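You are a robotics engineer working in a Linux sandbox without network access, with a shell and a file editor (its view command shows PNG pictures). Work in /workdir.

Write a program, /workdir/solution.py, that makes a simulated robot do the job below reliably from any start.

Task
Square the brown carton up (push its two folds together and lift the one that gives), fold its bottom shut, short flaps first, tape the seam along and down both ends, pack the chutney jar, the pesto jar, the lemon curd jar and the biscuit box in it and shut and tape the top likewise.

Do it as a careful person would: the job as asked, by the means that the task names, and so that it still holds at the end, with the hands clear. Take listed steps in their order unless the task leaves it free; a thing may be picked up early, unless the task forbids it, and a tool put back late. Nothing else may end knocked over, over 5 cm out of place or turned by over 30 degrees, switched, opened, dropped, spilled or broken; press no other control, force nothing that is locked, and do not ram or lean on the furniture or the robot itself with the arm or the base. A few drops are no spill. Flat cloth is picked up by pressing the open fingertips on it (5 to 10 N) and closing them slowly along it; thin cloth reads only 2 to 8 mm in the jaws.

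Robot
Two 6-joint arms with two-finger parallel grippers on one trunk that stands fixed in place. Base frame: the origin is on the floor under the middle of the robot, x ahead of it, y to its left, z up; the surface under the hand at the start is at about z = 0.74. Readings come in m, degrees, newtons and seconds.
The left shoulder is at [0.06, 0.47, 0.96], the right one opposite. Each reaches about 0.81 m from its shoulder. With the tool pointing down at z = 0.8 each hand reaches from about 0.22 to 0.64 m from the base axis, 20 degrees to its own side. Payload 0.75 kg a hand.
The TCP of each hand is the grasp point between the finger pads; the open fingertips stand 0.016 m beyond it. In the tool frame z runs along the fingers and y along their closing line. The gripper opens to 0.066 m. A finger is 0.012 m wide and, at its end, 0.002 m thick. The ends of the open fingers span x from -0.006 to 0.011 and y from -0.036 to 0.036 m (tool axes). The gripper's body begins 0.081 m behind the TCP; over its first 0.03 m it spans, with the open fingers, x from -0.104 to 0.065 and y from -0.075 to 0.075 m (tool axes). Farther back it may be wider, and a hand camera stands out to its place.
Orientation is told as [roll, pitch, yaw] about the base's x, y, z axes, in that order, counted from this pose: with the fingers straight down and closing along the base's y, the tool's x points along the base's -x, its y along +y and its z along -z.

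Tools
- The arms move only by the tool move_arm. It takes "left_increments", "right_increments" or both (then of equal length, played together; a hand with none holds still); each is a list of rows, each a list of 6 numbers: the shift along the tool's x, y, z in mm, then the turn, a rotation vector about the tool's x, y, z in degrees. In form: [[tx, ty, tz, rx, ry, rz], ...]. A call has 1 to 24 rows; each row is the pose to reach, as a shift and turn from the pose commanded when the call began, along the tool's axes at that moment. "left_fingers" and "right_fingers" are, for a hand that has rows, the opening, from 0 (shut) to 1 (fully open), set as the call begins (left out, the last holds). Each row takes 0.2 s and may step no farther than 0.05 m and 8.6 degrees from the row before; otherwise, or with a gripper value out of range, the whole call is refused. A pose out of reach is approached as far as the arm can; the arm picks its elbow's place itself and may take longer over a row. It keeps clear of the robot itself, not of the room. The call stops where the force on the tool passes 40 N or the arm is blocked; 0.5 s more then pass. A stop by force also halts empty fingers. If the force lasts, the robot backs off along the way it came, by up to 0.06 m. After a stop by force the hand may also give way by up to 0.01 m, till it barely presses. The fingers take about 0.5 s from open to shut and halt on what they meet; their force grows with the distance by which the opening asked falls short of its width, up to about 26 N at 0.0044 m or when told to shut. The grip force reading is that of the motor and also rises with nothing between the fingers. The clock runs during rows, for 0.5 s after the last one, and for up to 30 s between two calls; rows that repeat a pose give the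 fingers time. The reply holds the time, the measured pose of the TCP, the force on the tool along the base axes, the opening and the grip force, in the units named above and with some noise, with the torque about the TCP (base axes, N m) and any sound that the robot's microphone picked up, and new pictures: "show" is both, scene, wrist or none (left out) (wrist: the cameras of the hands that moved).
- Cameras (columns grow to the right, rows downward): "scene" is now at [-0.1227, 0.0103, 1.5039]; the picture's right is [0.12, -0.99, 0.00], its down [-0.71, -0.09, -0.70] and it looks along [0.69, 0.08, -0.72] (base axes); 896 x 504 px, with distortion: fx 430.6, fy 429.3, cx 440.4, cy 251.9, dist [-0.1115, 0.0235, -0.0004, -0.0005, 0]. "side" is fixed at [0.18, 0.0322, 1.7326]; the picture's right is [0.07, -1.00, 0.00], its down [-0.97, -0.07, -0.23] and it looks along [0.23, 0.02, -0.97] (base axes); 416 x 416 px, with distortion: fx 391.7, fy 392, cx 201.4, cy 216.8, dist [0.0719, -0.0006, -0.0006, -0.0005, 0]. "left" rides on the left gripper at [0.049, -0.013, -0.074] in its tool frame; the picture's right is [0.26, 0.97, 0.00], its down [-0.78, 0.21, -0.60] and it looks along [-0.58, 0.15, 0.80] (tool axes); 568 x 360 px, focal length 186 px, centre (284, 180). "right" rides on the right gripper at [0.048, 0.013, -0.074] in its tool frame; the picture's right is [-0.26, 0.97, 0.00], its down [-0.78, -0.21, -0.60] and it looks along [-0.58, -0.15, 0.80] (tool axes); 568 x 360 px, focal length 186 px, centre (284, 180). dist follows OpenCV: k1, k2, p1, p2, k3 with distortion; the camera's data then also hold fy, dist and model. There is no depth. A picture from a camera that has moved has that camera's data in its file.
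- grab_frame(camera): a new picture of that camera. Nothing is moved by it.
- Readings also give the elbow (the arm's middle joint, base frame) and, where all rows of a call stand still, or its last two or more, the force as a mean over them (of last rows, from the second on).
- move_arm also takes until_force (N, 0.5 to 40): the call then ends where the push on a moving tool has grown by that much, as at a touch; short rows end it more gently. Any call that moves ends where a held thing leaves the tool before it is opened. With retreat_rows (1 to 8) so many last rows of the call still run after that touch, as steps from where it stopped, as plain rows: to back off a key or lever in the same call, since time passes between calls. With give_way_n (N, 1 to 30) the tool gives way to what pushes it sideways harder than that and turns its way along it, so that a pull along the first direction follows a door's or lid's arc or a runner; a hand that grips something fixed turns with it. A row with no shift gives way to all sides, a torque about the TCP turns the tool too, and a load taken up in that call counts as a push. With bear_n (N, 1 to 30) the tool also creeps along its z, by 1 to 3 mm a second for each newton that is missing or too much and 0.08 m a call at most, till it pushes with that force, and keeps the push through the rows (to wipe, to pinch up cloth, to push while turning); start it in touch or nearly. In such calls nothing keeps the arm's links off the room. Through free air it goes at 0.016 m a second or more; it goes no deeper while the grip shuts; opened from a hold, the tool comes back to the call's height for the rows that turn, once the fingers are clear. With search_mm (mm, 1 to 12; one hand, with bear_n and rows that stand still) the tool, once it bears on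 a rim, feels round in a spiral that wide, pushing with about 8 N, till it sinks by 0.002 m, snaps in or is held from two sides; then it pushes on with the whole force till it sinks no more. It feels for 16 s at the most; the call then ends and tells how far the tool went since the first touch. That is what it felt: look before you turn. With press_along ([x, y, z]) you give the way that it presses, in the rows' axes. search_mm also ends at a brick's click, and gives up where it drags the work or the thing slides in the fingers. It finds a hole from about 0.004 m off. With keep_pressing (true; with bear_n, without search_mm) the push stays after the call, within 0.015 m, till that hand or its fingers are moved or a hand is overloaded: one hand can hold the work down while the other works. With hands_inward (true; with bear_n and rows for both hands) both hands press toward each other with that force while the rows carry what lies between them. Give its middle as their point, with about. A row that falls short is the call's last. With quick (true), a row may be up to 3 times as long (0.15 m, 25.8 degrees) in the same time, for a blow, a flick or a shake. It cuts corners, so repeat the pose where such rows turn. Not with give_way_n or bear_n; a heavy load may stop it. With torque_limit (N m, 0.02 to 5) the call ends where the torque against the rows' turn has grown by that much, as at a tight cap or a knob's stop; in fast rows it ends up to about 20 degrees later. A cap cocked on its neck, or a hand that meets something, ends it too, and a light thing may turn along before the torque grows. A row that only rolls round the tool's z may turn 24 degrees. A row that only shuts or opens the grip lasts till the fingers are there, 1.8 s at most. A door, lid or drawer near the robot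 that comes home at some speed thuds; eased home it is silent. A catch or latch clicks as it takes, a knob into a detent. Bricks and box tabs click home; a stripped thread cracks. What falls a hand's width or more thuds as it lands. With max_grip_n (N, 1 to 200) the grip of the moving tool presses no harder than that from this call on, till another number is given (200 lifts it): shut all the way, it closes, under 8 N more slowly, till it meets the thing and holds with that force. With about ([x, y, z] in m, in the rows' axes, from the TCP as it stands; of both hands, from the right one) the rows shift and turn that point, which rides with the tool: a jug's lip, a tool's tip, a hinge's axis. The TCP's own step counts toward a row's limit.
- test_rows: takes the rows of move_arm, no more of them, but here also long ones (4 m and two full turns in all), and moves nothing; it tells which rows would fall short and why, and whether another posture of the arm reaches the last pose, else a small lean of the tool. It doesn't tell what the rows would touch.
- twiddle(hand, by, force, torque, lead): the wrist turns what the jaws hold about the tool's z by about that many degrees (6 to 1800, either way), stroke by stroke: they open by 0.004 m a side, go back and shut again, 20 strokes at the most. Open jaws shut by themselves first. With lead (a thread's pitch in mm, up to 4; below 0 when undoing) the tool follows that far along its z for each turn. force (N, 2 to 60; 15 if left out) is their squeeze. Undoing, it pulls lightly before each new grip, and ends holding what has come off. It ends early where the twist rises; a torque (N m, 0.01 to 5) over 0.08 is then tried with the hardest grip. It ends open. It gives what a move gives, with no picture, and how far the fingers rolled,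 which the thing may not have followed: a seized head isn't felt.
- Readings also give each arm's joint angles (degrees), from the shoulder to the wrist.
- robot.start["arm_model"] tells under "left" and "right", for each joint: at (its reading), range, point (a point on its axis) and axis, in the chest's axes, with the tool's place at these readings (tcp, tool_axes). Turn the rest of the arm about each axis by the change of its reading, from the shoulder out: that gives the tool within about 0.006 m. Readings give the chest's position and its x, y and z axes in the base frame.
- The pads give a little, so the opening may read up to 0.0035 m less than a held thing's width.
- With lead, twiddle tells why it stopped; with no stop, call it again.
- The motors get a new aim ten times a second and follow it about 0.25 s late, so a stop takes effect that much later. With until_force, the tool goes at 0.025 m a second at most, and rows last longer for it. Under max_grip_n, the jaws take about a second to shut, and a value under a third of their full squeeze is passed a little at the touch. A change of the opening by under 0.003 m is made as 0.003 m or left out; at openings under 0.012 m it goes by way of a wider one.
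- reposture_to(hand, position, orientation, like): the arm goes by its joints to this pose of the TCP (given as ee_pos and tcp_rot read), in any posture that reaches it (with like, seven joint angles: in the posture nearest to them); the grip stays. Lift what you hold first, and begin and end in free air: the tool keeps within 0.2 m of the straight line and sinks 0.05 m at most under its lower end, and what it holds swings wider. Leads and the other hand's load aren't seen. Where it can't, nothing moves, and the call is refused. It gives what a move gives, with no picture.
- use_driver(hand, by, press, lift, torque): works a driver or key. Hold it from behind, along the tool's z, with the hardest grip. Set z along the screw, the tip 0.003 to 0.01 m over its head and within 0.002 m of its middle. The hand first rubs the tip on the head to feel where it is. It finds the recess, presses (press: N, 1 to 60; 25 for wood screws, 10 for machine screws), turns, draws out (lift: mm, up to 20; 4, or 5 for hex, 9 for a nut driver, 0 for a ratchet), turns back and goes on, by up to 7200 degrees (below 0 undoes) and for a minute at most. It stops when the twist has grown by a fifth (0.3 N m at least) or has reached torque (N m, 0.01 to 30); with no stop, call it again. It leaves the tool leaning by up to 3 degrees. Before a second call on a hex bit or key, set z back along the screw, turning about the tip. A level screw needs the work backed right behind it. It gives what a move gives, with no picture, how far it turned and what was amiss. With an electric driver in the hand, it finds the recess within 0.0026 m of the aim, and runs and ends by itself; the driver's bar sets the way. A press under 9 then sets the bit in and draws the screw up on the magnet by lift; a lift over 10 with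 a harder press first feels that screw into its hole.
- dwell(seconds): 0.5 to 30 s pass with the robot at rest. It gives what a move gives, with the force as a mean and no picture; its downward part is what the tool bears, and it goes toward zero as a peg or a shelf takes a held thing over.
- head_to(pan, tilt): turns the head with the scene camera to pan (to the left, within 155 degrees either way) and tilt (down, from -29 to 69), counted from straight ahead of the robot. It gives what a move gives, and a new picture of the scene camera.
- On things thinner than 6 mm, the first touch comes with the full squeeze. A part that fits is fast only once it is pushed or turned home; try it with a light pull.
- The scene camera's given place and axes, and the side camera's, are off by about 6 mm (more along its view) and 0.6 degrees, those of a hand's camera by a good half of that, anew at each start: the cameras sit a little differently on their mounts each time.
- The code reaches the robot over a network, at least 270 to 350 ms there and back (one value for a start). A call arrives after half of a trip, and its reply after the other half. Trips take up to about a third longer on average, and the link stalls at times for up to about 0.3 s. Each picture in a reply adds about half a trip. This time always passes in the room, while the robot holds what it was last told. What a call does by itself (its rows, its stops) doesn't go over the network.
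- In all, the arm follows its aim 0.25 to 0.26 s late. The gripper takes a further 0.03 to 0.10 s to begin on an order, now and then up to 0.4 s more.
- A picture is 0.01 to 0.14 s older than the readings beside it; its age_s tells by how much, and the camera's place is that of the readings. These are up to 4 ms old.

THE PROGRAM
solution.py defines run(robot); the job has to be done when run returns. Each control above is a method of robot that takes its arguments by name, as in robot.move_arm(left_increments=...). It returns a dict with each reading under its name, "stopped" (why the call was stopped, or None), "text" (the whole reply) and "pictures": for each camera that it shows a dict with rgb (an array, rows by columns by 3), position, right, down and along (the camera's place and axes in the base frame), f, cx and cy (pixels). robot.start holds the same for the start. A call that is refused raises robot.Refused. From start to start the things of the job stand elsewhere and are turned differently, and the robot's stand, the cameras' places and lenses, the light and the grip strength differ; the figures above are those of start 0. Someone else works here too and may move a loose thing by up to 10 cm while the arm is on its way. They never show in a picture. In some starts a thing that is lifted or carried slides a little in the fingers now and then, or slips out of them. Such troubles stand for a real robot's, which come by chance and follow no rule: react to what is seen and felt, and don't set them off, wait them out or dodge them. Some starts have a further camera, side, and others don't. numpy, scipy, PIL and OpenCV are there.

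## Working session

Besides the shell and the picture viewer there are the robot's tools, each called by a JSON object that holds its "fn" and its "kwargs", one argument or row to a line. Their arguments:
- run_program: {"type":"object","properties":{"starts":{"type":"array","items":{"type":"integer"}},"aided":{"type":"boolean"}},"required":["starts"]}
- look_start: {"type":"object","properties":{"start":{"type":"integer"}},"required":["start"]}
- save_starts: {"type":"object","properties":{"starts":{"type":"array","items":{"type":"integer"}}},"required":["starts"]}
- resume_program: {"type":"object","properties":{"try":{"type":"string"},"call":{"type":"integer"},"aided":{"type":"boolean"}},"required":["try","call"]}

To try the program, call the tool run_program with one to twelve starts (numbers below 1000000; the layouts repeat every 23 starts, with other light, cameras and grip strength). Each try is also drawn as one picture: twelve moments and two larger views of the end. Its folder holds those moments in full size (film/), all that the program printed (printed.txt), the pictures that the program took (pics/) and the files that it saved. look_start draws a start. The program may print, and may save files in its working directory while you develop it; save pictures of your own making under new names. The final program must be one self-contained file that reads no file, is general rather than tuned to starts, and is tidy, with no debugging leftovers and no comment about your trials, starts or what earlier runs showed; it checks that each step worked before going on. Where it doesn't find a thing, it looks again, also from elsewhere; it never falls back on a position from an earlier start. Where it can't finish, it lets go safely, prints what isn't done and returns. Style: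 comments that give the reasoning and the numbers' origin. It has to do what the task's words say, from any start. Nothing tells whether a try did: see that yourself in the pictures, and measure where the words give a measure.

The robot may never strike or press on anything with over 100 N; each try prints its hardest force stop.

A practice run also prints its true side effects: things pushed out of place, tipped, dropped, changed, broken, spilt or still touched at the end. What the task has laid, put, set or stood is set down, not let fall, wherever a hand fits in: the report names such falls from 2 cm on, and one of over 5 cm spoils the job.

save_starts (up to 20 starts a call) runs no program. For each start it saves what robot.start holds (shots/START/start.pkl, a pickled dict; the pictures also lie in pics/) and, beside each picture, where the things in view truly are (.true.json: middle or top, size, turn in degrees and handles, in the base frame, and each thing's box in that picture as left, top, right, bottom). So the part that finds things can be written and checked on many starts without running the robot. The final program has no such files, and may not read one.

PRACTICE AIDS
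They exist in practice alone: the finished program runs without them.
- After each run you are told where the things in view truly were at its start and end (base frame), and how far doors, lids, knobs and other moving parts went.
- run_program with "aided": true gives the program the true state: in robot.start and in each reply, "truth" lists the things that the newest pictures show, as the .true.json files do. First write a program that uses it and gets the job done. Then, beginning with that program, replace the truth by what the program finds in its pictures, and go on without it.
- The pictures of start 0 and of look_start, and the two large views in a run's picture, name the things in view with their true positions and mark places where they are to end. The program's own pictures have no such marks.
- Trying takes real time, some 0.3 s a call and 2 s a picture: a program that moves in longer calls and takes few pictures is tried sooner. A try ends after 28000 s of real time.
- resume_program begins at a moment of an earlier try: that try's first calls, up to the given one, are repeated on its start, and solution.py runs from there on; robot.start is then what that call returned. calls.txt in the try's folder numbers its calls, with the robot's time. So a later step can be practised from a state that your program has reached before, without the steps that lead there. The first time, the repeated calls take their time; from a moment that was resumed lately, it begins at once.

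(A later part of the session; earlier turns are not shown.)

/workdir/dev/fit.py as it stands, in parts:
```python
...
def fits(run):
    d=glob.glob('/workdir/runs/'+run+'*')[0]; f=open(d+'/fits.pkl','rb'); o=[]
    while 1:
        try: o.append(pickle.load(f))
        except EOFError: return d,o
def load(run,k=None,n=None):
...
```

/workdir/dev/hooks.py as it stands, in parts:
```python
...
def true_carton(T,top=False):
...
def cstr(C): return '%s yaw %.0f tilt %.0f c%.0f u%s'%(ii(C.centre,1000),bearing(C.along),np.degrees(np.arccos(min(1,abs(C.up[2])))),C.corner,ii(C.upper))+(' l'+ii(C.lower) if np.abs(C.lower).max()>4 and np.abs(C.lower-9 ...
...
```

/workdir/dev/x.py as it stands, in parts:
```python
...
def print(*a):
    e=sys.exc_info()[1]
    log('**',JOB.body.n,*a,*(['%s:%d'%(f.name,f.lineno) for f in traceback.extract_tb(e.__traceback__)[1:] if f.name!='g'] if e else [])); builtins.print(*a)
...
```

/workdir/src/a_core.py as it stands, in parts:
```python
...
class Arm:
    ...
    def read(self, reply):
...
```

View /workdir/v/m.png

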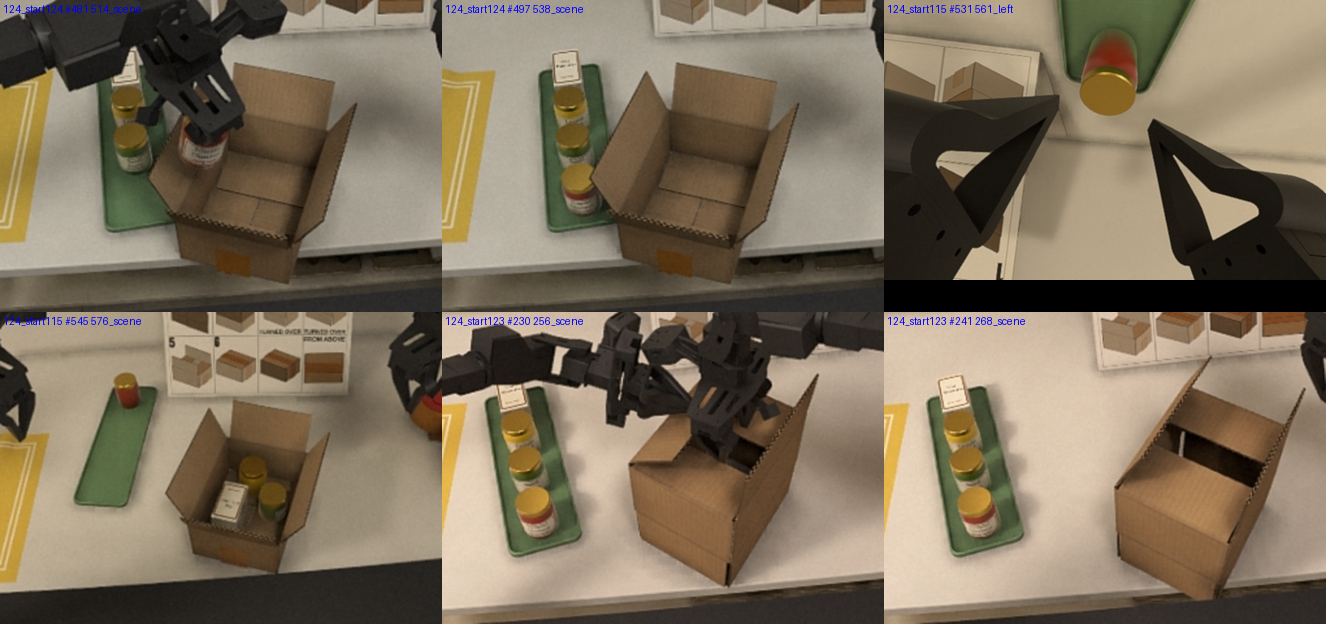

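```bash
cd /workdir && cat > dev/ft.py <<'E'
"""ft.py RUN FROM TO: truth (and guess) at each fit"""
exec(open('/workdir/dev/view.py').read())
f=open('/workdir/runs/%s/fits.pkl'%sys.argv[1],'rb')
while True:
    try: n,b,T=pickle.load(f)
    except EOFError: break
    if int(sys.argv[2])<=n<=int(sys.argv[3]): print(n,'true',cstr(true_carton(T,None)).split(' l(')[0])
E
python3 dev/ft.py 124_start123 195 330 | uniq | cut -c1-100; ./L 124_start123 "." | grep -vE "^==|heard" | sed -n 1,400p | awk '$1>=195 && $1<=313' | cut -c1-170 | head -30; ./TR 124_start123 206 215 | cut -c1-150
```

```text
195 true (372 -85 866) yaw 148 tilt 0 c81 u(15 15 -4 -8)
196 true (372 -85 866) yaw 148 tilt 0 c81 u(15 15 -4 -8)
199 true (372 -85 866) yaw 148 tilt 0 c81 u(15 15 -4 -8)
211 true (371 -93 866) yaw 144 tilt 0 c87 u(104 92 -4 -15)
216 true (371 -93 866) yaw 144 tilt 0 c87 u(95 95 -4 -15)
229 true (370 -95 866) yaw 144 tilt 0 c87 u(97 98 -4 56)
240 true (334 -145 866) yaw 146 tilt 0 c87 u(79 88 -4 26)
241 true (334 -145 866) yaw 146 tilt 0 c87 u(79 88 -4 26)
243 true (334 -145 866) yaw 146 tilt 0 c87 u(79 88 -4 26)
251 true (320 -105 883) yaw -153 tilt 6 c87 u(78 88 -5 25)
254 true (360 -90 881) yaw 148 tilt 5 c87 u(78 88 -5 25)
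256 true (360 -89 882) yaw 148 tilt 5 c87 u(78 88 -5 25)
267 true (366 -78 866) yaw 148 tilt 0 c87 u(78 88 -1 24)
269 true (366 -78 866) yaw 148 tilt 0 c87 u(78 88 -1 24)
271 true (366 -78 866) yaw 148 tilt 0 c87 u(78 88 -1 24)
273 true (366 -78 866) yaw 148 tilt 0 c87 u(78 88 -1 24)
283 true (366 -78 866) yaw 148 tilt 0 c87 u(78 88 -1 24)
285 true (366 -78 866) yaw 148 tilt 0 c87 u(78 88 -1 24)
295 true (366 -78 866) yaw 148 tilt 0 c87 u(78 88 -1 24)
297 true (366 -78 866) yaw 148 tilt 0 c87 u(78 88 -1 24)
311 true (366 -78 866) yaw 148 tilt 0 c87 u(78 88 -1 24)
312 true (366 -78 866) yaw 148 tilt 0 c87 u(78 88 -1 24)
313 true (366 -78 866) yaw 148 tilt 0 c87 u(78 88 -1 24)
314 true (366 -78 866) yaw 148 tilt 0 c87 u(78 88 -1 24)
317 true (366 -78 866) yaw 148 tilt 0 c87 u(78 88 -1 24)
325 true (366 -81 866) yaw 149 tilt 0 c87 u(103 94 -1 24)
330 true (366 -81 866) yaw 149 tilt 0 c87 u(97 98 -1 24)

206 fold_short_flaps:1541 l(326 -66 940) lag(6 4 -16) F(-7 6 19) r(382 -117 940) lag(-10 9 -2) F(7 1 6)
207 fold_short_flaps:1541 l(327 -63 945) lag(-1 -2 -4) F(-1 1 -4) r(387 -119 945) lag(-4 2 -4) F(0 -2 -1)
208 fold_short_flaps:1541 l(332 -60 923) lag(1 -2 -2) F(-0 -1 8) r(374 -112 936) lag(-2 4 -2) F(4 1 5)
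209 fold_short_flaps:1541 l(335 -59 912) lag(-2 -3 2) F(1 -2 7) r(371 -109 922) lag(-2 3 2) F(2 0 6)
210 fold_short_flaps:1541 l(335 -59 912) lag(-2 -3 3) F(1 -3 6) r(371 -108 914) lag(-2 2 1) F(1 1 7)
212 fold_short_flaps:1556 l(266 -15 1021) lag(2 0 3) F(2 -9 0)
213 fold_short_flaps:1557 r(371 -108 911) lag(-2 2 1) F(2 1 8)
214 fold_short_flaps:1558 l(269 105 1062) lag(-0 1 2) F(1 -7 2)
215 fold_short_flaps:1559 l(299 269 1065) lag(-0 0 1) F(-5 3 -4)
```

```bash
cd /workdir && wc -l src/*.py && cat src/f_tape.py
```

```text
   369 src/a_core.py
   318 src/b_vision.py
   129 src/b_vision2.py
   201 src/c_room.py
   396 src/d_square.py
   255 src/e_flaps.py
   235 src/f_tape.py
   110 src/g_turn.py
   190 src/h_pack.py
    82 src/z_run.py
  2285 total


# ----------------------------------------------------------------------------
# Taping.  Lifted by the front of its handle, the gun swings nose down between the pads till the handle's tail
# rests against the gripper, after 46 to 54 degrees.  That is its seat.
# ----------------------------------------------------------------------------
SEAT = 49.0


def seated(seat):
    """The held gun in the tool's frame: its axes (nose, left, the roller's axle) and the middle of its roller."""
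    axes = turn(Y, -seat) @ np.diag([1.0, -1.0, -1.0])
    return axes, axes @ vec(0.202, -0.033, 0.011)


def holds_gun(arm):
    return 0.018 < arm.gap < 0.04  # the handle reads 22 mm, and more when it is askew


def gun_grasp(arm, gun, lift=0.0):
    """The hand on the lying gun's handle, or on the way up from it, on which the roller stays put.

    The hand leans a little to keep the wrist bent, and turns off the handle's line where the wrist's range ends.
    """
    front, nose = gun
    point = flat(front) - nose * 0.03
    for skew in sorted(range(-14, 15), key=abs):
        way = turn(Z, skew) @ nose
        axes = tool_axes(leaning(way, 8)[:, 2], way)
        low, high = (arm.postures(arm.within_reach((point + Z * (TABLE + z), axes)))[0] for z in (0.026, 0.25))
        if min(room(low - arm.offsets), room(high - arm.offsets)) > 3.5 and low[5] * high[5] > 0:
            return point + nose * np.interp(lift, (0.03, 0.12), (0, 0.04)) + Z * (TABLE + 0.026 + lift), axes
    raise Failed("the right hand cannot reach the tape gun")


def take_gun(job):
    body, right = job.body, job.body.right
    for _ in range(4):
        body.travel({right: ASIDE}, fingers={right: 1})
        job.seek_gun()
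        body.travel({right: (gun_grasp(right, job.gun)[0] + Z * 0.17, gun_grasp(right, job.gun)[1])})
        found = find_gun(job.eyes.look("right"), job.gun[0], 0.2)
        if found is None or np.linalg.norm(flat(found[0] - job.gun[0])) > 0.025:
            continue
        job.gun = found
        point, axes = gun_grasp(right, found)
        body.travel({right: (point + Z * 0.05, axes)})
        body.place({right: (point, axes)}, step=0.012)
        body.grip({right: 0}, max_grip_n=11)  # in a hard grip it would not swing
        if holds_gun(right):
            job.gun_home = job.gun_home or found
            right.load = 2.0, seated(SEAT)[1] / 2
            with contextlib.suppress(Stopped):
                body.move({right: [gun_grasp(right, found, lift) for lift in (0.06, 0.12, 0.22)]}, step=0.012, rest=3)
            body.grip({right: 0}, max_grip_n=200)
            if holds_gun(right):
                right.nose = seated(SEAT)[1]
                return
        right.load = 0.0, Z
        body.grip({right: 1}, max_grip_n=200)
        body.move({right: (flat(right.goal[0]) + Z * 0.95, right.goal[1])})
    raise Failed("the right hand does not get hold of the tape gun")


def swing_gun(body, pose):
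    """The held gun stands out by 0.2 m: it makes its turns with the arm raised, well over the carton."""
    q = body.right.posture(pose)
    body.travel({body.right: vec(q[0], -9, 85, *q[3:])})
    body.travel({body.right: q}, rest=2)


def return_gun(job):
    body, right = job.body, job.body.right
    swing_gun(body, gun_grasp(right, job.gun_home, 0.22))
    right.nose, right.load = Z * TIP, (0.0, Z)
    body.move({right: [gun_grasp(right, job.gun_home, lift) for lift in (0.12, 0.06, 0.002)]}, step=0.01)
    body.grip({right: 1})
    job.gun, job.gun_home = job.gun_home, None
    body.move({right: right.shifted(Z * 0.15)})
    body.travel({right: PARKED})


def roller_at(carton, seat, along, height, slope, roll=0.0):
    """The hand's pose that has the roller's middle `along` the seam and `height` over the shut flaps.

    The handle stands `slope` degrees up from the way of travel; `roll` turns the gun about the seam.
    """
    a, s = carton.along, carton.side
    gun, roller = seated(seat)
    nose = -turn(s, -slope) @ a
    axes = turn(a, roll) @ np.column_stack([nose, np.cross(s, nose), s]) @ gun.T
    return carton.lid + a * along + Z * height - axes @ roller, axes


def find_seat(job, seat):
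    """See where the held gun's tape is, from a guess of the seat: a degree of swing moves it by 3 mm.

    The tape is a band 48 mm wide, with a log ratio of red to blue of 0.9 and more where card has 0.7.  Seen
    aslant, it seems 4 to 8 mm farther right than it is.  That is left in, as the gun can only swing to the right.
    """
    point, axes = job.body.right.pose
    gun, roller = seated(seat)
    nose, left, axle = (axes @ gun).T
    colours = job.eyes.look().strip(point + axes @ roller - left * 0.01 - nose * 0.012, -nose, axle, 0.025)
    tint = np.clip(np.median(colours[..., 0] - colours[..., 2], 0), 0.3, 0.9)
    band = np.correlate(tint, np.repeat((-1 / 16, 0, 1 / 45, 0, -1 / 16), (8, 4, 45, 4, 8)), "valid")
    if band.max() < 0.35 or band.argmax() in (0, len(band) - 1):
        return None
    return seat - (band.argmax() - len(band) // 2) / 3.2


def lay_tape(job):
    """Lay the tape up the far wall, along the seam and down the near wall, and cut it there.

    The roller (12 mm radius) touches a wall 115 mm from the middle.  The gun lays tape only while its handle
    is within 110 degrees of the way of travel and the roller presses with some 5 N; it is heard to rip off
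    the roll.
    """
    body = job.body
    left, right = body.arms
    carton = squared(job.locate(HELD, guess=job.carton.but(upper=90)))
    a, s = carton.along, carton.side
    point, axes = roller_at(carton, SEAT, -0.145, 0.02, 112, -14)
    swing_gun(body, (point + s * 0.13, axes))
    seat = find_seat(job, SEAT)
    if seat is None:
        raise Failed("the tape gun does not sit in the hand as it should")
    right.nose = seated(seat)[1]

    def roll(*stages, push=None, step=0.005):
        body.move({right: [roller_at(carton, seat, *stage) for stage in stages]}, step=step, swing=3,
                  push=None if push is None else {right: push})

    def level():
        return (right.pose[0] + right.pose[1] @ right.nose - carton.lid)[2]

    # On the far wall a steady push pries the jaws open, so the tape is dabbed on, with the handle as flat as
    # the arm allows: with the wrist more than 0.52 m out, a weak shoulder no longer lifts the gun.  The harder
    # the dab, the farther the roller sinks.
    for slope in range(136, 110, -2):
        pose = roller_at(carton, seat, -0.13, -0.02, slope, -14)
        if right.span(pose) < 0.57 and np.linalg.norm(flat(backed(pose, HAND)[0] - right.shoulder)) < 0.52:
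            break
    roll((-0.14, -0.038, slope, -14), step=0.02)
    body.place({right: roller_at(carton, seat, -0.13, -0.038, slope, -14)})
    for height in (-0.038, -0.021, -0.002):
        for force, sink in ((6, 0), (8, 0.004), (9, 0.009)):
            roll((-0.128, height + sink, slope, -14), push=0 * Z, step=0.01)
            body.heard.clear()
            roll((-0.112, height + sink, slope, -14), push=a * force, step=0.03)
            if body.heard:
                break
    roll((-0.125, 0.002, slope, -14), push=0 * Z)
    roll((-0.118, 0.025, slope - 12, -14), (-0.085, 0.024, 84))  # pressed down sooner, it catches on the edge
    seat = find_seat(job, seat) or seat  # hard dabs swing the gun
    body.place({right: roller_at(carton, seat, -0.085, 0.024, 84)})
    # Pressed down too hard, the hand gives sideways and the gun swings: so the height is found by touch.
    body.feel({right: -Z}, 0.027, lag=0.0015, step=0.003)
    for _ in range(4):
        low = level() - 0.004
        roll((-0.085, low, 84), push=-Z * 4)
        if level() > low + 0.002:
            break
    else:
        raise Failed("the roller does not meet the carton")
    body.heard.clear()
    roll((-0.005, low, 100))
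    if "rip" not in body.heard:
        raise Failed("the tape does not take")

    # Half taped, the flaps stay shut: the left hand leaves the seam and holds the carton by its left edge.
    body.move({left: [left.shifted(Z * 0.03 + a * 0.01), left.shifted(Z * 0.05 + a * 0.05 - s * 0.08),
                      left.shifted(Z * 0.05 + a * 0.05 - s * 0.16)]}, push={left: 0 * Z}, step=0.015)
    point, axes = tips_at(on_flap(carton, LEFT, 90, 0.021, 0.002) - a * 0.035, leaning(turn(Z, 16) @ s, 48))
    body.travel({left: (point + Z * 0.04 - s * 0.05, axes)})
    body.place({left: (point + Z * 0.02, axes)})
    body.move({left: (point, axes)}, push={left: -Z * 8}, step=0.006)

    carton = carton.but(centre=carton.centre - s * 0.007 * (job.passes % 2))  # after a miss, allow for more swing
    job.passes += 1
    roll((0.03, low, 85), (0.06, 0.008, 65), (0.095, 0.008, 47))
    roll((0.13, 0.010, 33), push=-Z)
    # The pressed roller hangs a centimetre and more below its goal.  On the low, upright carton the gripper is
    # rolled up to clear the robot's platform down to a depth of 36 mm; on the high one down, to spare the shoulder.
    deepest, lean = (0.036, 8) if carton.lower.min() > 45 else (0.04, -8)
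    roll((0.135, 0.0, 16, lean), push=0 * Z)
    for depth in np.arange(0.002, 0.04, 0.005):
        roll((0.111, -depth, 16, lean), push=-a * 5)
        if level() < 0.003 - deepest or right.lag[2] < -0.001:
            break
    roll((0.113, -depth - 0.008, 21, lean))
    roll((0.115, -depth - 0.008, 55))  # the blade meets the tape at about 48 degrees
    roll((0.145, -depth, 52), (0.145, 0.06, 60), push=0 * Z, step=0.01)
    body.move({right: right.shifted(s * 0.2 + Z * 0.05)})
    body.move({left: [left.shifted(Z * 0.03), left.shifted(Z * 0.1 - s * 0.08)]}, push={left: 0 * Z}, step=0.012)
    body.travel({left: PARKED})


def taped(view, start, along, across, length):
    """Whether tape lies on every 20 mm of a line: 8 to 18 mm from it, the colour is not that of 30 to 42 mm."""
    colours = view.strip(start, along, across, length)
    cells = colours.reshape(-1, 20, *colours.shape[1:])[:, 6:14].mean(1)
    aside = abs(np.arange(cells.shape[1]) - cells.shape[1] // 2)
    change = cells[:, (aside >= 8) & (aside <= 18)].mean(1) - cells[:, (aside >= 30) & (aside <= 42)].mean(1)
    return np.linalg.norm(change, axis=1).min() > 0.07


def check_tape(job):
    """Whether tape runs along the whole seam and 40 mm down either end.  The far one takes the hand's camera."""
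    body, right = job.body, job.body.right
    carton = squared(job.locate(TAPED, guess=job.carton.but(upper=90)))
    a, s = carton.along, carton.side
    near, far = (carton.lid + a * (LENGTH / 2 + BOARD) * sign for sign in (1, -1))
    scene = job.eyes.look()
    back = unit(s * 0.5 - a)
    body.travel({right: tips_at(far + back * 0.11 + Z * 0.05, leaning(-back, -15))}, fingers={right: 1})
    hand = job.eyes.look("right")
    body.travel({right: PARKED})
    return taped(scene, far + a * BOARD, a, s, LENGTH) and taped(scene, near, -Z, s, 0.04) and taped(hand, far, -Z, s, 0.04)


def seal(job):
    """Fold the upper end shut and tape it, or do what is left of that after a mishap."""
    carton = job.locate(STANDING)
    if carton.lower.min() < 45:
        if carton.upper[RIGHT] < 25 and (abs(carton.corner - 90) > 15 or astray(carton, bottom_up(job)) > 0.035):
            square_up(job)
    elif carton.upper.max() < 10:
        draw_to(job, standing(job.free_place(0.34, -0.12, TAPING, 0.065, 0.03), TAPING, shut=True))
    if not (is_shut(job.carton) and check_tape(job)):
        for step in (fold_flaps, take_gun, lay_tape, return_gun):
            step(job)
        if not check_tape(job):
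            raise Failed("the tape does not cover the seam and both ends")
    job.passes = 0
```

```bash
cd /workdir && cat src/a_core.py src/z_run.py
```

```text
import contextlib
import functools
import itertools
import re
import warnings

import cv2
import numpy as np
from scipy import ndimage, optimize
from scipy.spatial.transform import Rotation

warnings.filterwarnings("ignore", message="Gimbal lock")


class Failed(Exception):
    """A step did not work."""


class Stopped(Failed):
    """The robot ended a move early: by force, blocked, or because a held thing left the hand."""


# ----------------------------------------------------------------------------
# Geometry.  A pose is a pair (position, rotation matrix) in the base frame.
# ----------------------------------------------------------------------------
X, Y, Z = np.eye(3)
FINGERS_DOWN = np.diag([-1.0, 1.0, -1.0])


def vec(*parts):
    return np.array(parts, float)


def unit(v):
    return np.asarray(v, float) / np.linalg.norm(v)


def flat(v):
    return np.asarray(v, float) * (1, 1, 0)


def heading(degrees):
    return vec(np.cos(np.radians(degrees)), np.sin(np.radians(degrees)), 0)


def bearing(v):
    return float(np.degrees(np.arctan2(v[1], v[0])))


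def wrap(degrees, period=360):
    return (degrees + period / 2) % period - period / 2


def spin(degrees):
    return cv2.Rodrigues(np.radians(vec(*degrees)))[0]


def turn(axis, degrees):
    return spin(unit(axis) * degrees)


def rotvec(matrix):
    return np.degrees(Rotation.from_matrix(matrix).as_rotvec())


def tool_axes(along, back):
    """Tool frame whose fingers point `along` and whose x (the camera's side) is nearest to `back`."""
    z = unit(along)
    x = unit(back - (back @ z) * z)
    return np.column_stack([x, np.cross(z, x), z])


def leaning(toward, tilt):
    """Fingers `tilt` degrees up from straight down toward a level direction, camera below."""
    s, c = np.sin(np.radians(tilt)), np.cos(np.radians(tilt))
    return tool_axes(toward * s - Z * c, -toward * c - Z * s)


TIP = 0.016  # the fingertips stand this far beyond the TCP


def tips_at(point, axes):
    return point - axes[:, 2] * TIP, axes


# ----------------------------------------------------------------------------
# The arms.  Link lengths and joint ranges are those of robot.start["arm_model"].
# ----------------------------------------------------------------------------
UPPER_ARM = vec(0.05955, 0, 0.3)
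FOREARM, HAND = 0.3, 0.1998
REACH = 0.596  # from shoulder to wrist, 1 cm short of the straight arm
RANGES = np.array([[-175, 175], [-104, 70], [2, 178], [-175, 175], [-105, 126], [-175, 175]], float)
STIFFNESS = vec(84, 265, 240, 64, 120, 20)  # N m / rad, from the force readings while pressing


class Arm:
    """Kinematics of one arm, and the command that brings its soft joints to a wanted pose."""

    def __init__(self, name):
        self.name = name
        self.sign = 1 if name == "right" else -1
        self.shoulder = vec(0.06, -0.47 * self.sign, 0.96)
        self.nose = Z * TIP  # the point that pushes, in the tool's frame
        self.load = 0.0, self.nose  # weight (N) and middle of what the hand holds
        self.offsets = np.zeros(6)  # true joint angles minus read ones, see calibrate()

    def read(self, reply):
        name = self.name
        axes = Rotation.from_euler("xyz", reply[name + "_tcp_rot"], degrees=True).as_matrix()
        self.told = vec(*reply[name + "_ee_pos"]), axes @ FINGERS_DOWN
        self.told_joints = np.delete(vec(*reply[name + "_joint angles"]), 2)
        self.pose = self.corrected(self.told, self.told_joints, self.offsets)
        self.joints = self.told_joints + self.offsets
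        self.force = vec(*reply[name + "_wrist_force"])
        self.gap = reply[name + "_finger_gap"]

    def corrected(self, pose, q, offsets):
        """Where a thing on the hand truly is that is told to be at `pose` with the joints reading q."""
        told, true = self.chain(q)[2], self.chain(q + offsets)[2]
        change = true[1] @ told[1].T
        return true[0] + change @ (pose[0] - told[0]), change @ pose[1]

    def take_stock(self):
        """Begin anew from where the arm is."""
        self.goal, self.goal_joints = self.pose, self.joints
        self.lean = np.zeros(6)
        self.trim = np.zeros(6)
        self.push = np.zeros(3)

    def lose_command(self):
        """The command is about the pose that is read; `lost` stays set till it is known for sure."""
        self.take_stock()
        self.sent, self.lost = self.told, True

    def chain(self, q):
        """Elbow, wrist and tool pose at these joint angles."""
        axes = turn(Z, self.sign * q[0]) @ turn(Y, q[1])
        elbow = self.shoulder + axes @ UPPER_ARM
        axes = axes @ turn(Y, q[2] - 90)
        wrist = elbow + axes[:, 0] * FOREARM
        axes = axes @ turn(X, self.sign * q[3]) @ turn(Y, q[4]) @ turn(X, self.sign * q[5])
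        return elbow, wrist, (wrist + axes[:, 0] * HAND, axes[:, ::-1] * (-1, 1, 1))

    def postures(self, pose):
        """The two elbow-up solutions (wrist plain, wrist flipped), or none when out of reach."""
        position, axes = pose
        wrist = position - axes[:, 2] * HAND - self.shoulder
        upper, span, out = np.linalg.norm(UPPER_ARM), np.linalg.norm(wrist), np.hypot(*wrist[:2])
        cosine = (upper ** 2 + span ** 2 - FOREARM ** 2) / (2 * upper * span)
        if abs(cosine) > 1:
            return []
        rise = np.arctan2(wrist[2], out) + np.arccos(cosine)
        slope = np.degrees(np.arctan2(wrist[2] - upper * np.sin(rise), out - upper * np.cos(rise)))
        shoulder = 90 - np.degrees(rise + np.arctan2(UPPER_ARM[0], UPPER_ARM[2]))
        forearm = turn(Z, bearing(wrist)) @ turn(Y, -slope)
        a, b, c = Rotation.from_matrix(forearm.T @ (axes * (-1, 1, 1))[:, ::-1]).as_euler("XYX", degrees=True)
        arm = self.sign * bearing(wrist), shoulder, 90 - slope - shoulder
        return [vec(*arm, self.sign * a, b, self.sign * c),
                vec(*arm, wrap(self.sign * a + 180), -b, wrap(self.sign * c + 180))]

    def posture(self, pose):
        """The posture with the plain wrist, which all steps use."""
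        found = self.postures(self.within_reach(pose))
        if not found or room(found[0] - self.offsets) < 0:
            raise Failed(f"the {self.name} arm cannot reach {np.round(pose[0], 3)}")
        return found[0]

    def span(self, pose):
        return np.linalg.norm(pose[0] - pose[1][:, 2] * HAND - self.shoulder)

    def within_reach(self, pose):
        """The pose, its wrist swung about the fingertips toward the shoulder as far as the arm's length asks."""
        tips = pose[0] + pose[1][:, 2] * TIP
        for lean in range(50):
            leant = tips_at(tips, turn(np.cross(pose[1][:, 2], tips - self.shoulder), lean) @ pose[1])
            if self.span(leant) <= REACH:
                break
        return leant

    def nearest(self, pose, q):
        """The posture that a continuous motion from q takes; rolls may run past their ranges."""
        found = [q + wrap(p - q) for p in self.postures(pose)]
        return min(found, key=lambda p: np.abs(p - q).sum()) if found else None

    def bending(self, pose):
        """By how many degrees shoulder or elbow turn on the way from the goal to this pose."""
        q = self.nearest(pose, self.goal_joints)
        return 0 if q is None else abs(q - self.goal_joints)[:3].max()

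    def aim(self, pose):
        """Make `pose` the goal and return the command for it: goal plus sag plus friction lag."""
        q = self.nearest(pose, self.goal_joints)
        if q is None or room(q - self.offsets) < 0:
            raise Failed(f"the {self.name} arm cannot reach {np.round(pose[0], 3)}")
        self.lean = np.clip(self.lean + (q - self.goal_joints) / 0.2, -1, 1)
        self.trim = self.trim * np.exp(-np.linalg.norm(pose[0] - self.goal[0]) / 0.15)  # it only holds where it was measured
        self.goal, self.goal_joints = pose, q
        # Fitted to the joint readings in free air: gravity pulls shoulder and elbow down, and a moving
        # joint trails by its friction, which in the shoulder grows with the hand's lever (degrees).
        lever = np.linalg.norm(flat(pose[0] - pose[1][:, 2] * HAND * 0.6 - self.shoulder))
        sag = vec(0, 2.75 * lever - 0.25, 0.5, 0, 0, 0)
        friction = vec(0.15, 1.8 * lever - 0.05, 0.53, 0.2, 0.22, 0.22)
        give = self.give(q, self.push, self.nose) + self.give(q, Z * self.load[0], self.load[1])
        command = q - self.offsets - sag + self.lean * friction + self.trim + give
        return self.chain(np.clip(command, *RANGES.T))[2]

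    def give(self, q, force, point):
        """By how many degrees the joints must be sent past q for this point of the tool to exert this force."""
        if not force.any():
            return 0
        points = [pose[0] + pose[1] @ point for *_, pose in map(self.chain, [q, *(q + np.eye(6) * 0.1)])]
        return np.degrees((points[1:] - points[0]) @ force / np.radians(0.1) / STIFFNESS)

    @property
    def lag(self):
        """How far the tool has stayed behind its goal: about 2 mm in free air, more against a thing."""
        return self.goal[0] - self.pose[0]

    @property
    def tips(self):
        return self.pose[0] + self.pose[1][:, 2] * TIP

    def shifted(self, by):
        return self.goal[0] + by, self.goal[1]


def room(q):
    """Degrees left to the nearest joint limit."""
    return float(np.minimum(q - RANGES[:, 0], RANGES[:, 1] - q).min())


def between(start, end, count):
    swing = Rotation.from_matrix(start[1].T @ end[1]).as_rotvec()
    return [(start[0] + (end[0] - start[0]) * t, start[1] @ Rotation.from_rotvec(swing * t).as_matrix())
            for t in np.arange(1, count + 1) / count]


def increment(base, pose):
    return [*map(float, base[1].T @ (pose[0] - base[0]) * 1000), *map(float, rotvec(base[1].T @ pose[1]))]


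class Body:
    """Both arms, moved by poses in the base frame."""

    def __init__(self, robot):
        self.robot = robot
        self.left, self.right = self.arms = Arm("left"), Arm("right")
        self.heard = []
        for arm in self.arms:
            arm.read(robot.start)
            arm.lose_command()

    def call(self, name, **arguments):
        reply = getattr(self.robot, name)(**arguments)
        if "left_ee_pos" in reply:
            for arm in self.arms:
                arm.read(reply)
        for line in reply["text"].splitlines():
            if line.startswith("heard"):
                self.heard += re.findall("rip|snap|thud", line)
        return reply

    def reposture(self, arm, q):
        """Go to these joint angles by the robot's own planner, which also makes the command known."""
        arm.goal_joints, arm.lean, arm.trim = q, np.zeros(6), np.zeros(6)
        position, axes = arm.aim(arm.chain(q)[2])
        self.call("reposture_to", hand=arm.name, position=position.tolist(), like=np.insert(q, 2, 0).tolist(),
                  orientation=Rotation.from_matrix(axes @ FINGERS_DOWN).as_euler("xyz", degrees=True).tolist())
        arm.sent, arm.lost = (position, axes), False

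    def move(self, paths, step=0.03, swing=6.0, fingers=None, push=None, rest=0, **options):
        """Play {arm: pose or list of poses} together.

        step (m) and swing (degrees) limit a row of 0.2 s, as do 4 N and 6 degrees in shoulder or elbow (faster,
        their friction reads as 40 N); rest adds rows that stand still; push is {arm: force} that the fingertips
        are to exert from the first of the poses on.
        """
        fingers, push = fingers or {}, push or {}
        paths = {arm: [arm.within_reach(pose) for pose in ([path] if isinstance(path, tuple) else path)]
                 for arm, path in paths.items()}
        for arm in (*fingers, *push):
            paths.setdefault(arm, [arm.goal])
        rows = {arm: [] for arm in paths}
        for i in range(max(map(len, paths.values()))):
            ends = {arm: path[min(i, len(path) - 1)] for arm, path in paths.items()}
            gains = {arm: push.get(arm, arm.push) - arm.push for arm in paths}
            count = int(np.ceil(max(max(np.linalg.norm(end[0] - arm.goal[0]) / step, np.linalg.norm(gains[arm]) / 4,
                                        np.linalg.norm(rotvec(arm.goal[1].T @ end[1])) / swing, arm.bending(end) / 6, 1)
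                                    for arm, end in ends.items()) - 1e-6))
            for arm, end in ends.items():
                for pose in between(arm.goal, end, count):
                    arm.push = arm.push + gains[arm] / count
                    rows[arm].append(arm.aim(pose))
        self.send({arm: poses + poses[-1:] * rest for arm, poses in rows.items()}, fingers, **options)

    def send(self, commands, fingers=None, **options):
        """Send {arm: commanded poses}, with rows added where a step is over the robot's limit."""
        rows = {arm: [arm.sent] for arm in commands}
        for poses in zip(*commands.values()):
            steps = [increment(rows[arm][-1], pose) for arm, pose in zip(rows, poses)]
            count = 1 + int(max(max(np.linalg.norm(step[:3]) / 49, np.linalg.norm(step[3:]) / 8.4) for step in steps))
            for arm, pose in zip(rows, poses):
                rows[arm] += between(rows[arm][-1], pose, count)
        for first in range(1, len(next(iter(rows.values()))), 24):
            arguments = dict(options)
            for arm, poses in rows.items():
                arguments[arm.name + "_increments"] = [increment(arm.sent, pose) for pose in poses[first:first + 24]]
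                if fingers and arm in fingers and first == 1:
                    arguments[arm.name + "_fingers"] = float(fingers[arm])
            reply = self.call("move_arm", **arguments)
            for arm, poses in rows.items():
                arm.sent = poses[first:first + 24][-1]
            stopped = reply["stopped"] or ("out of reach" if "out of reach" in reply["text"] else None)
            if stopped:
                row = re.search(r"row (\d+) \((\w+) hand", stopped)
                for arm in self.arms:
                    arm.lose_command()
                    if row and row[2] != arm.name and arm in rows:  # the other moving hand keeps that row's command
                        arm.sent = rows[arm][:first + int(row[1])][-1]
                raise Stopped(stopped.split(";")[0].split(" (the readings")[0])

    def settle(self, *arms):
        """In free air: take out what the readings show to be left of the error."""
        rows = {}
        for arm in arms:
            error = arm.goal_joints - arm.nearest(arm.pose, arm.goal_joints)
            error[3:] *= abs(arm.goal_joints[4]) > 12  # a straight wrist's rolls are ill-defined
            lean = np.clip(arm.lean + error / 0.2, -1, 1)
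            arm.lean, arm.trim = lean, np.clip(arm.trim + 0.8 * error, -2.5, 2.5)
            rows[arm] = [arm.aim(arm.goal)]
        self.send(rows)

    def place(self, paths, **options):
        """Move through free air and settle."""
        self.move(paths, **options)
        self.settle(*paths)

    def grip(self, fingers, **options):
        for arm in fingers:
            arm.lean = np.zeros(6)  # the moving fingers shake the joints loose, which would then run on by up to 7 mm
        self.move({arm: arm.goal for arm in fingers})
        self.move({}, fingers=fingers, rest=3, **options)  # only rows without any shift wait for the fingers

    def travel(self, targets, **options):
        """Go by the joints to {arm: joint angles or pose}; the caller sees to it that the way is free."""
        targets = {arm: arm.posture(aim) if isinstance(aim, tuple) else aim for arm, aim in targets.items()}
        count = max(np.max(np.abs(q - arm.goal_joints) / (3.5, 3, 4, 5, 4, 6)) for arm, q in targets.items())
        shares = np.linspace(0, 1, int(count) + 2)[1:]
        self.move({arm: [arm.chain(arm.goal_joints + (q - arm.goal_joints) * t)[2] for t in shares]
                   for arm, q in targets.items()}, step=0.045, swing=7.5, **options)
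        for arm in targets:
            if arm.lost:
                self.reposture(arm, arm.goal_joints)

    def feel(self, ways, reach, lag=0.004, step=0.004):
        """Advance {arm: direction} in steps till each arm trails by `lag`, so touches something.

        The pose readings are steady, while the force readings carry up to 15 N of friction; only the upward
        one, with about 5 N, is of use too.  Returns the arms that touched within `reach`.
        """
        ways, touched = dict(ways), []
        for _ in range(int(np.ceil(reach / step))):
            self.move({arm: arm.shifted(way * step) for arm, way in ways.items()})
            for arm in [arm for arm, way in ways.items() if arm.lag @ way > lag or -arm.force[2] * way[2] > 12]:
                touched.append(arm)
                del ways[arm]
            if not ways:
                break
        return touched


# ----------------------------------------------------------------------------
# The job.
# ----------------------------------------------------------------------------
def let_go(job):
    """Set down whatever is held, and bring the hands clear."""
    body = job.body
    left, right = body.arms
    for arm in body.arms:
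        arm.take_stock()
        arm.lost = True  # an overloaded arm gives way without saying so
    if job.aloft:
        arms, job.aloft = job.aloft, ()
        body.feel(dict.fromkeys(arms, -Z), 0.12, lag=0.005)
    if job.carried:
        put_back(job)
    gun = job.gun_home and holds_gun(right)
    if gun:
        side = job.carton.side
        body.move({right: [right.shifted(Z * 0.05 + side * 0.05), right.shifted(Z * 0.09 + side * 0.18)]}, step=0.012)
    else:
        right.nose, right.load = Z * TIP, (0.0, Z)
    free = [left] if gun else body.arms
    body.move({}, fingers={arm: 0.5 if holds_card(arm) else min(arm.gap / 0.066, 1) for arm in free}, rest=3)
    low = [arm for arm in free if arm.tips[2] < 1.0]
    if low:
        body.move({arm: [backed(arm.goal, 0.03), (flat(backed(arm.goal, 0.05)[0]) + Z * 1.02, arm.goal[1])] for arm in low},
                  step=0.015)
    for arm in free:
        body.travel({arm: PARKED})
    if gun:
        return_gun(job)


def look_again(job, stage):
    """Find out what a mishap has made of the carton."""
    carton = job.carton
    if stage is square_up:
        upright = standing(carton.centre, unit(flat(carton.along)))
        job.relocate(*((lying(*flat_frame(carton), corner), LYING) for corner in (2, 28)),
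                     *((upright.but(corner=corner), STANDING) for corner in (30, 60, 85)))
    elif stage is turn_over:
        job.relocate((carton, TAPED))
    elif stage is not get_ready:
        # Seen edge on, a long flap hardly shows: only those angles are tried that it can have sprung back to.
        sprung = np.minimum(carton.upper[2:], carton.upper[2:] * 0.55)
        options = carton.upper, (50, 50, *sprung), (85, 85, *sprung), (*carton.upper[:2], -22, -22), -22
        job.relocate(*((carton.but(upper=upper), STANDING) for upper in options))


STAGES = ((get_ready, "finding the things"), (square_up, "squaring the carton up"),
          (seal, "shutting and taping the bottom"), (turn_over, "turning the carton upright"),
          (spread_flaps, "spreading the top flaps"), (pack, "packing"), (seal, "shutting and taping the top"))
TRIES = 4


def see_through(job, stage, name):
    """Do a stage, beginning it anew after a mishap.  Tells whether it is done."""
    mishaps = Failed, job.body.robot.Refused
    for attempt in range(TRIES):
        try:
            if attempt:
                look_again(job, stage)
            stage(job)
            return True
        except mishaps as mishap:
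            print(f"While {name}: {mishap}.")
        for _ in range(TRIES):
            with contextlib.suppress(*mishaps):
                let_go(job)
                break
    return False


def run(robot):
    job = Job(robot)
    for index, (stage, name) in enumerate(STAGES):
        if not see_through(job, stage, name):
            print("Not done: " + ", ".join(name for _, name in STAGES[index:]) + ".")
            return
    print("The carton is packed, shut and taped.")
```

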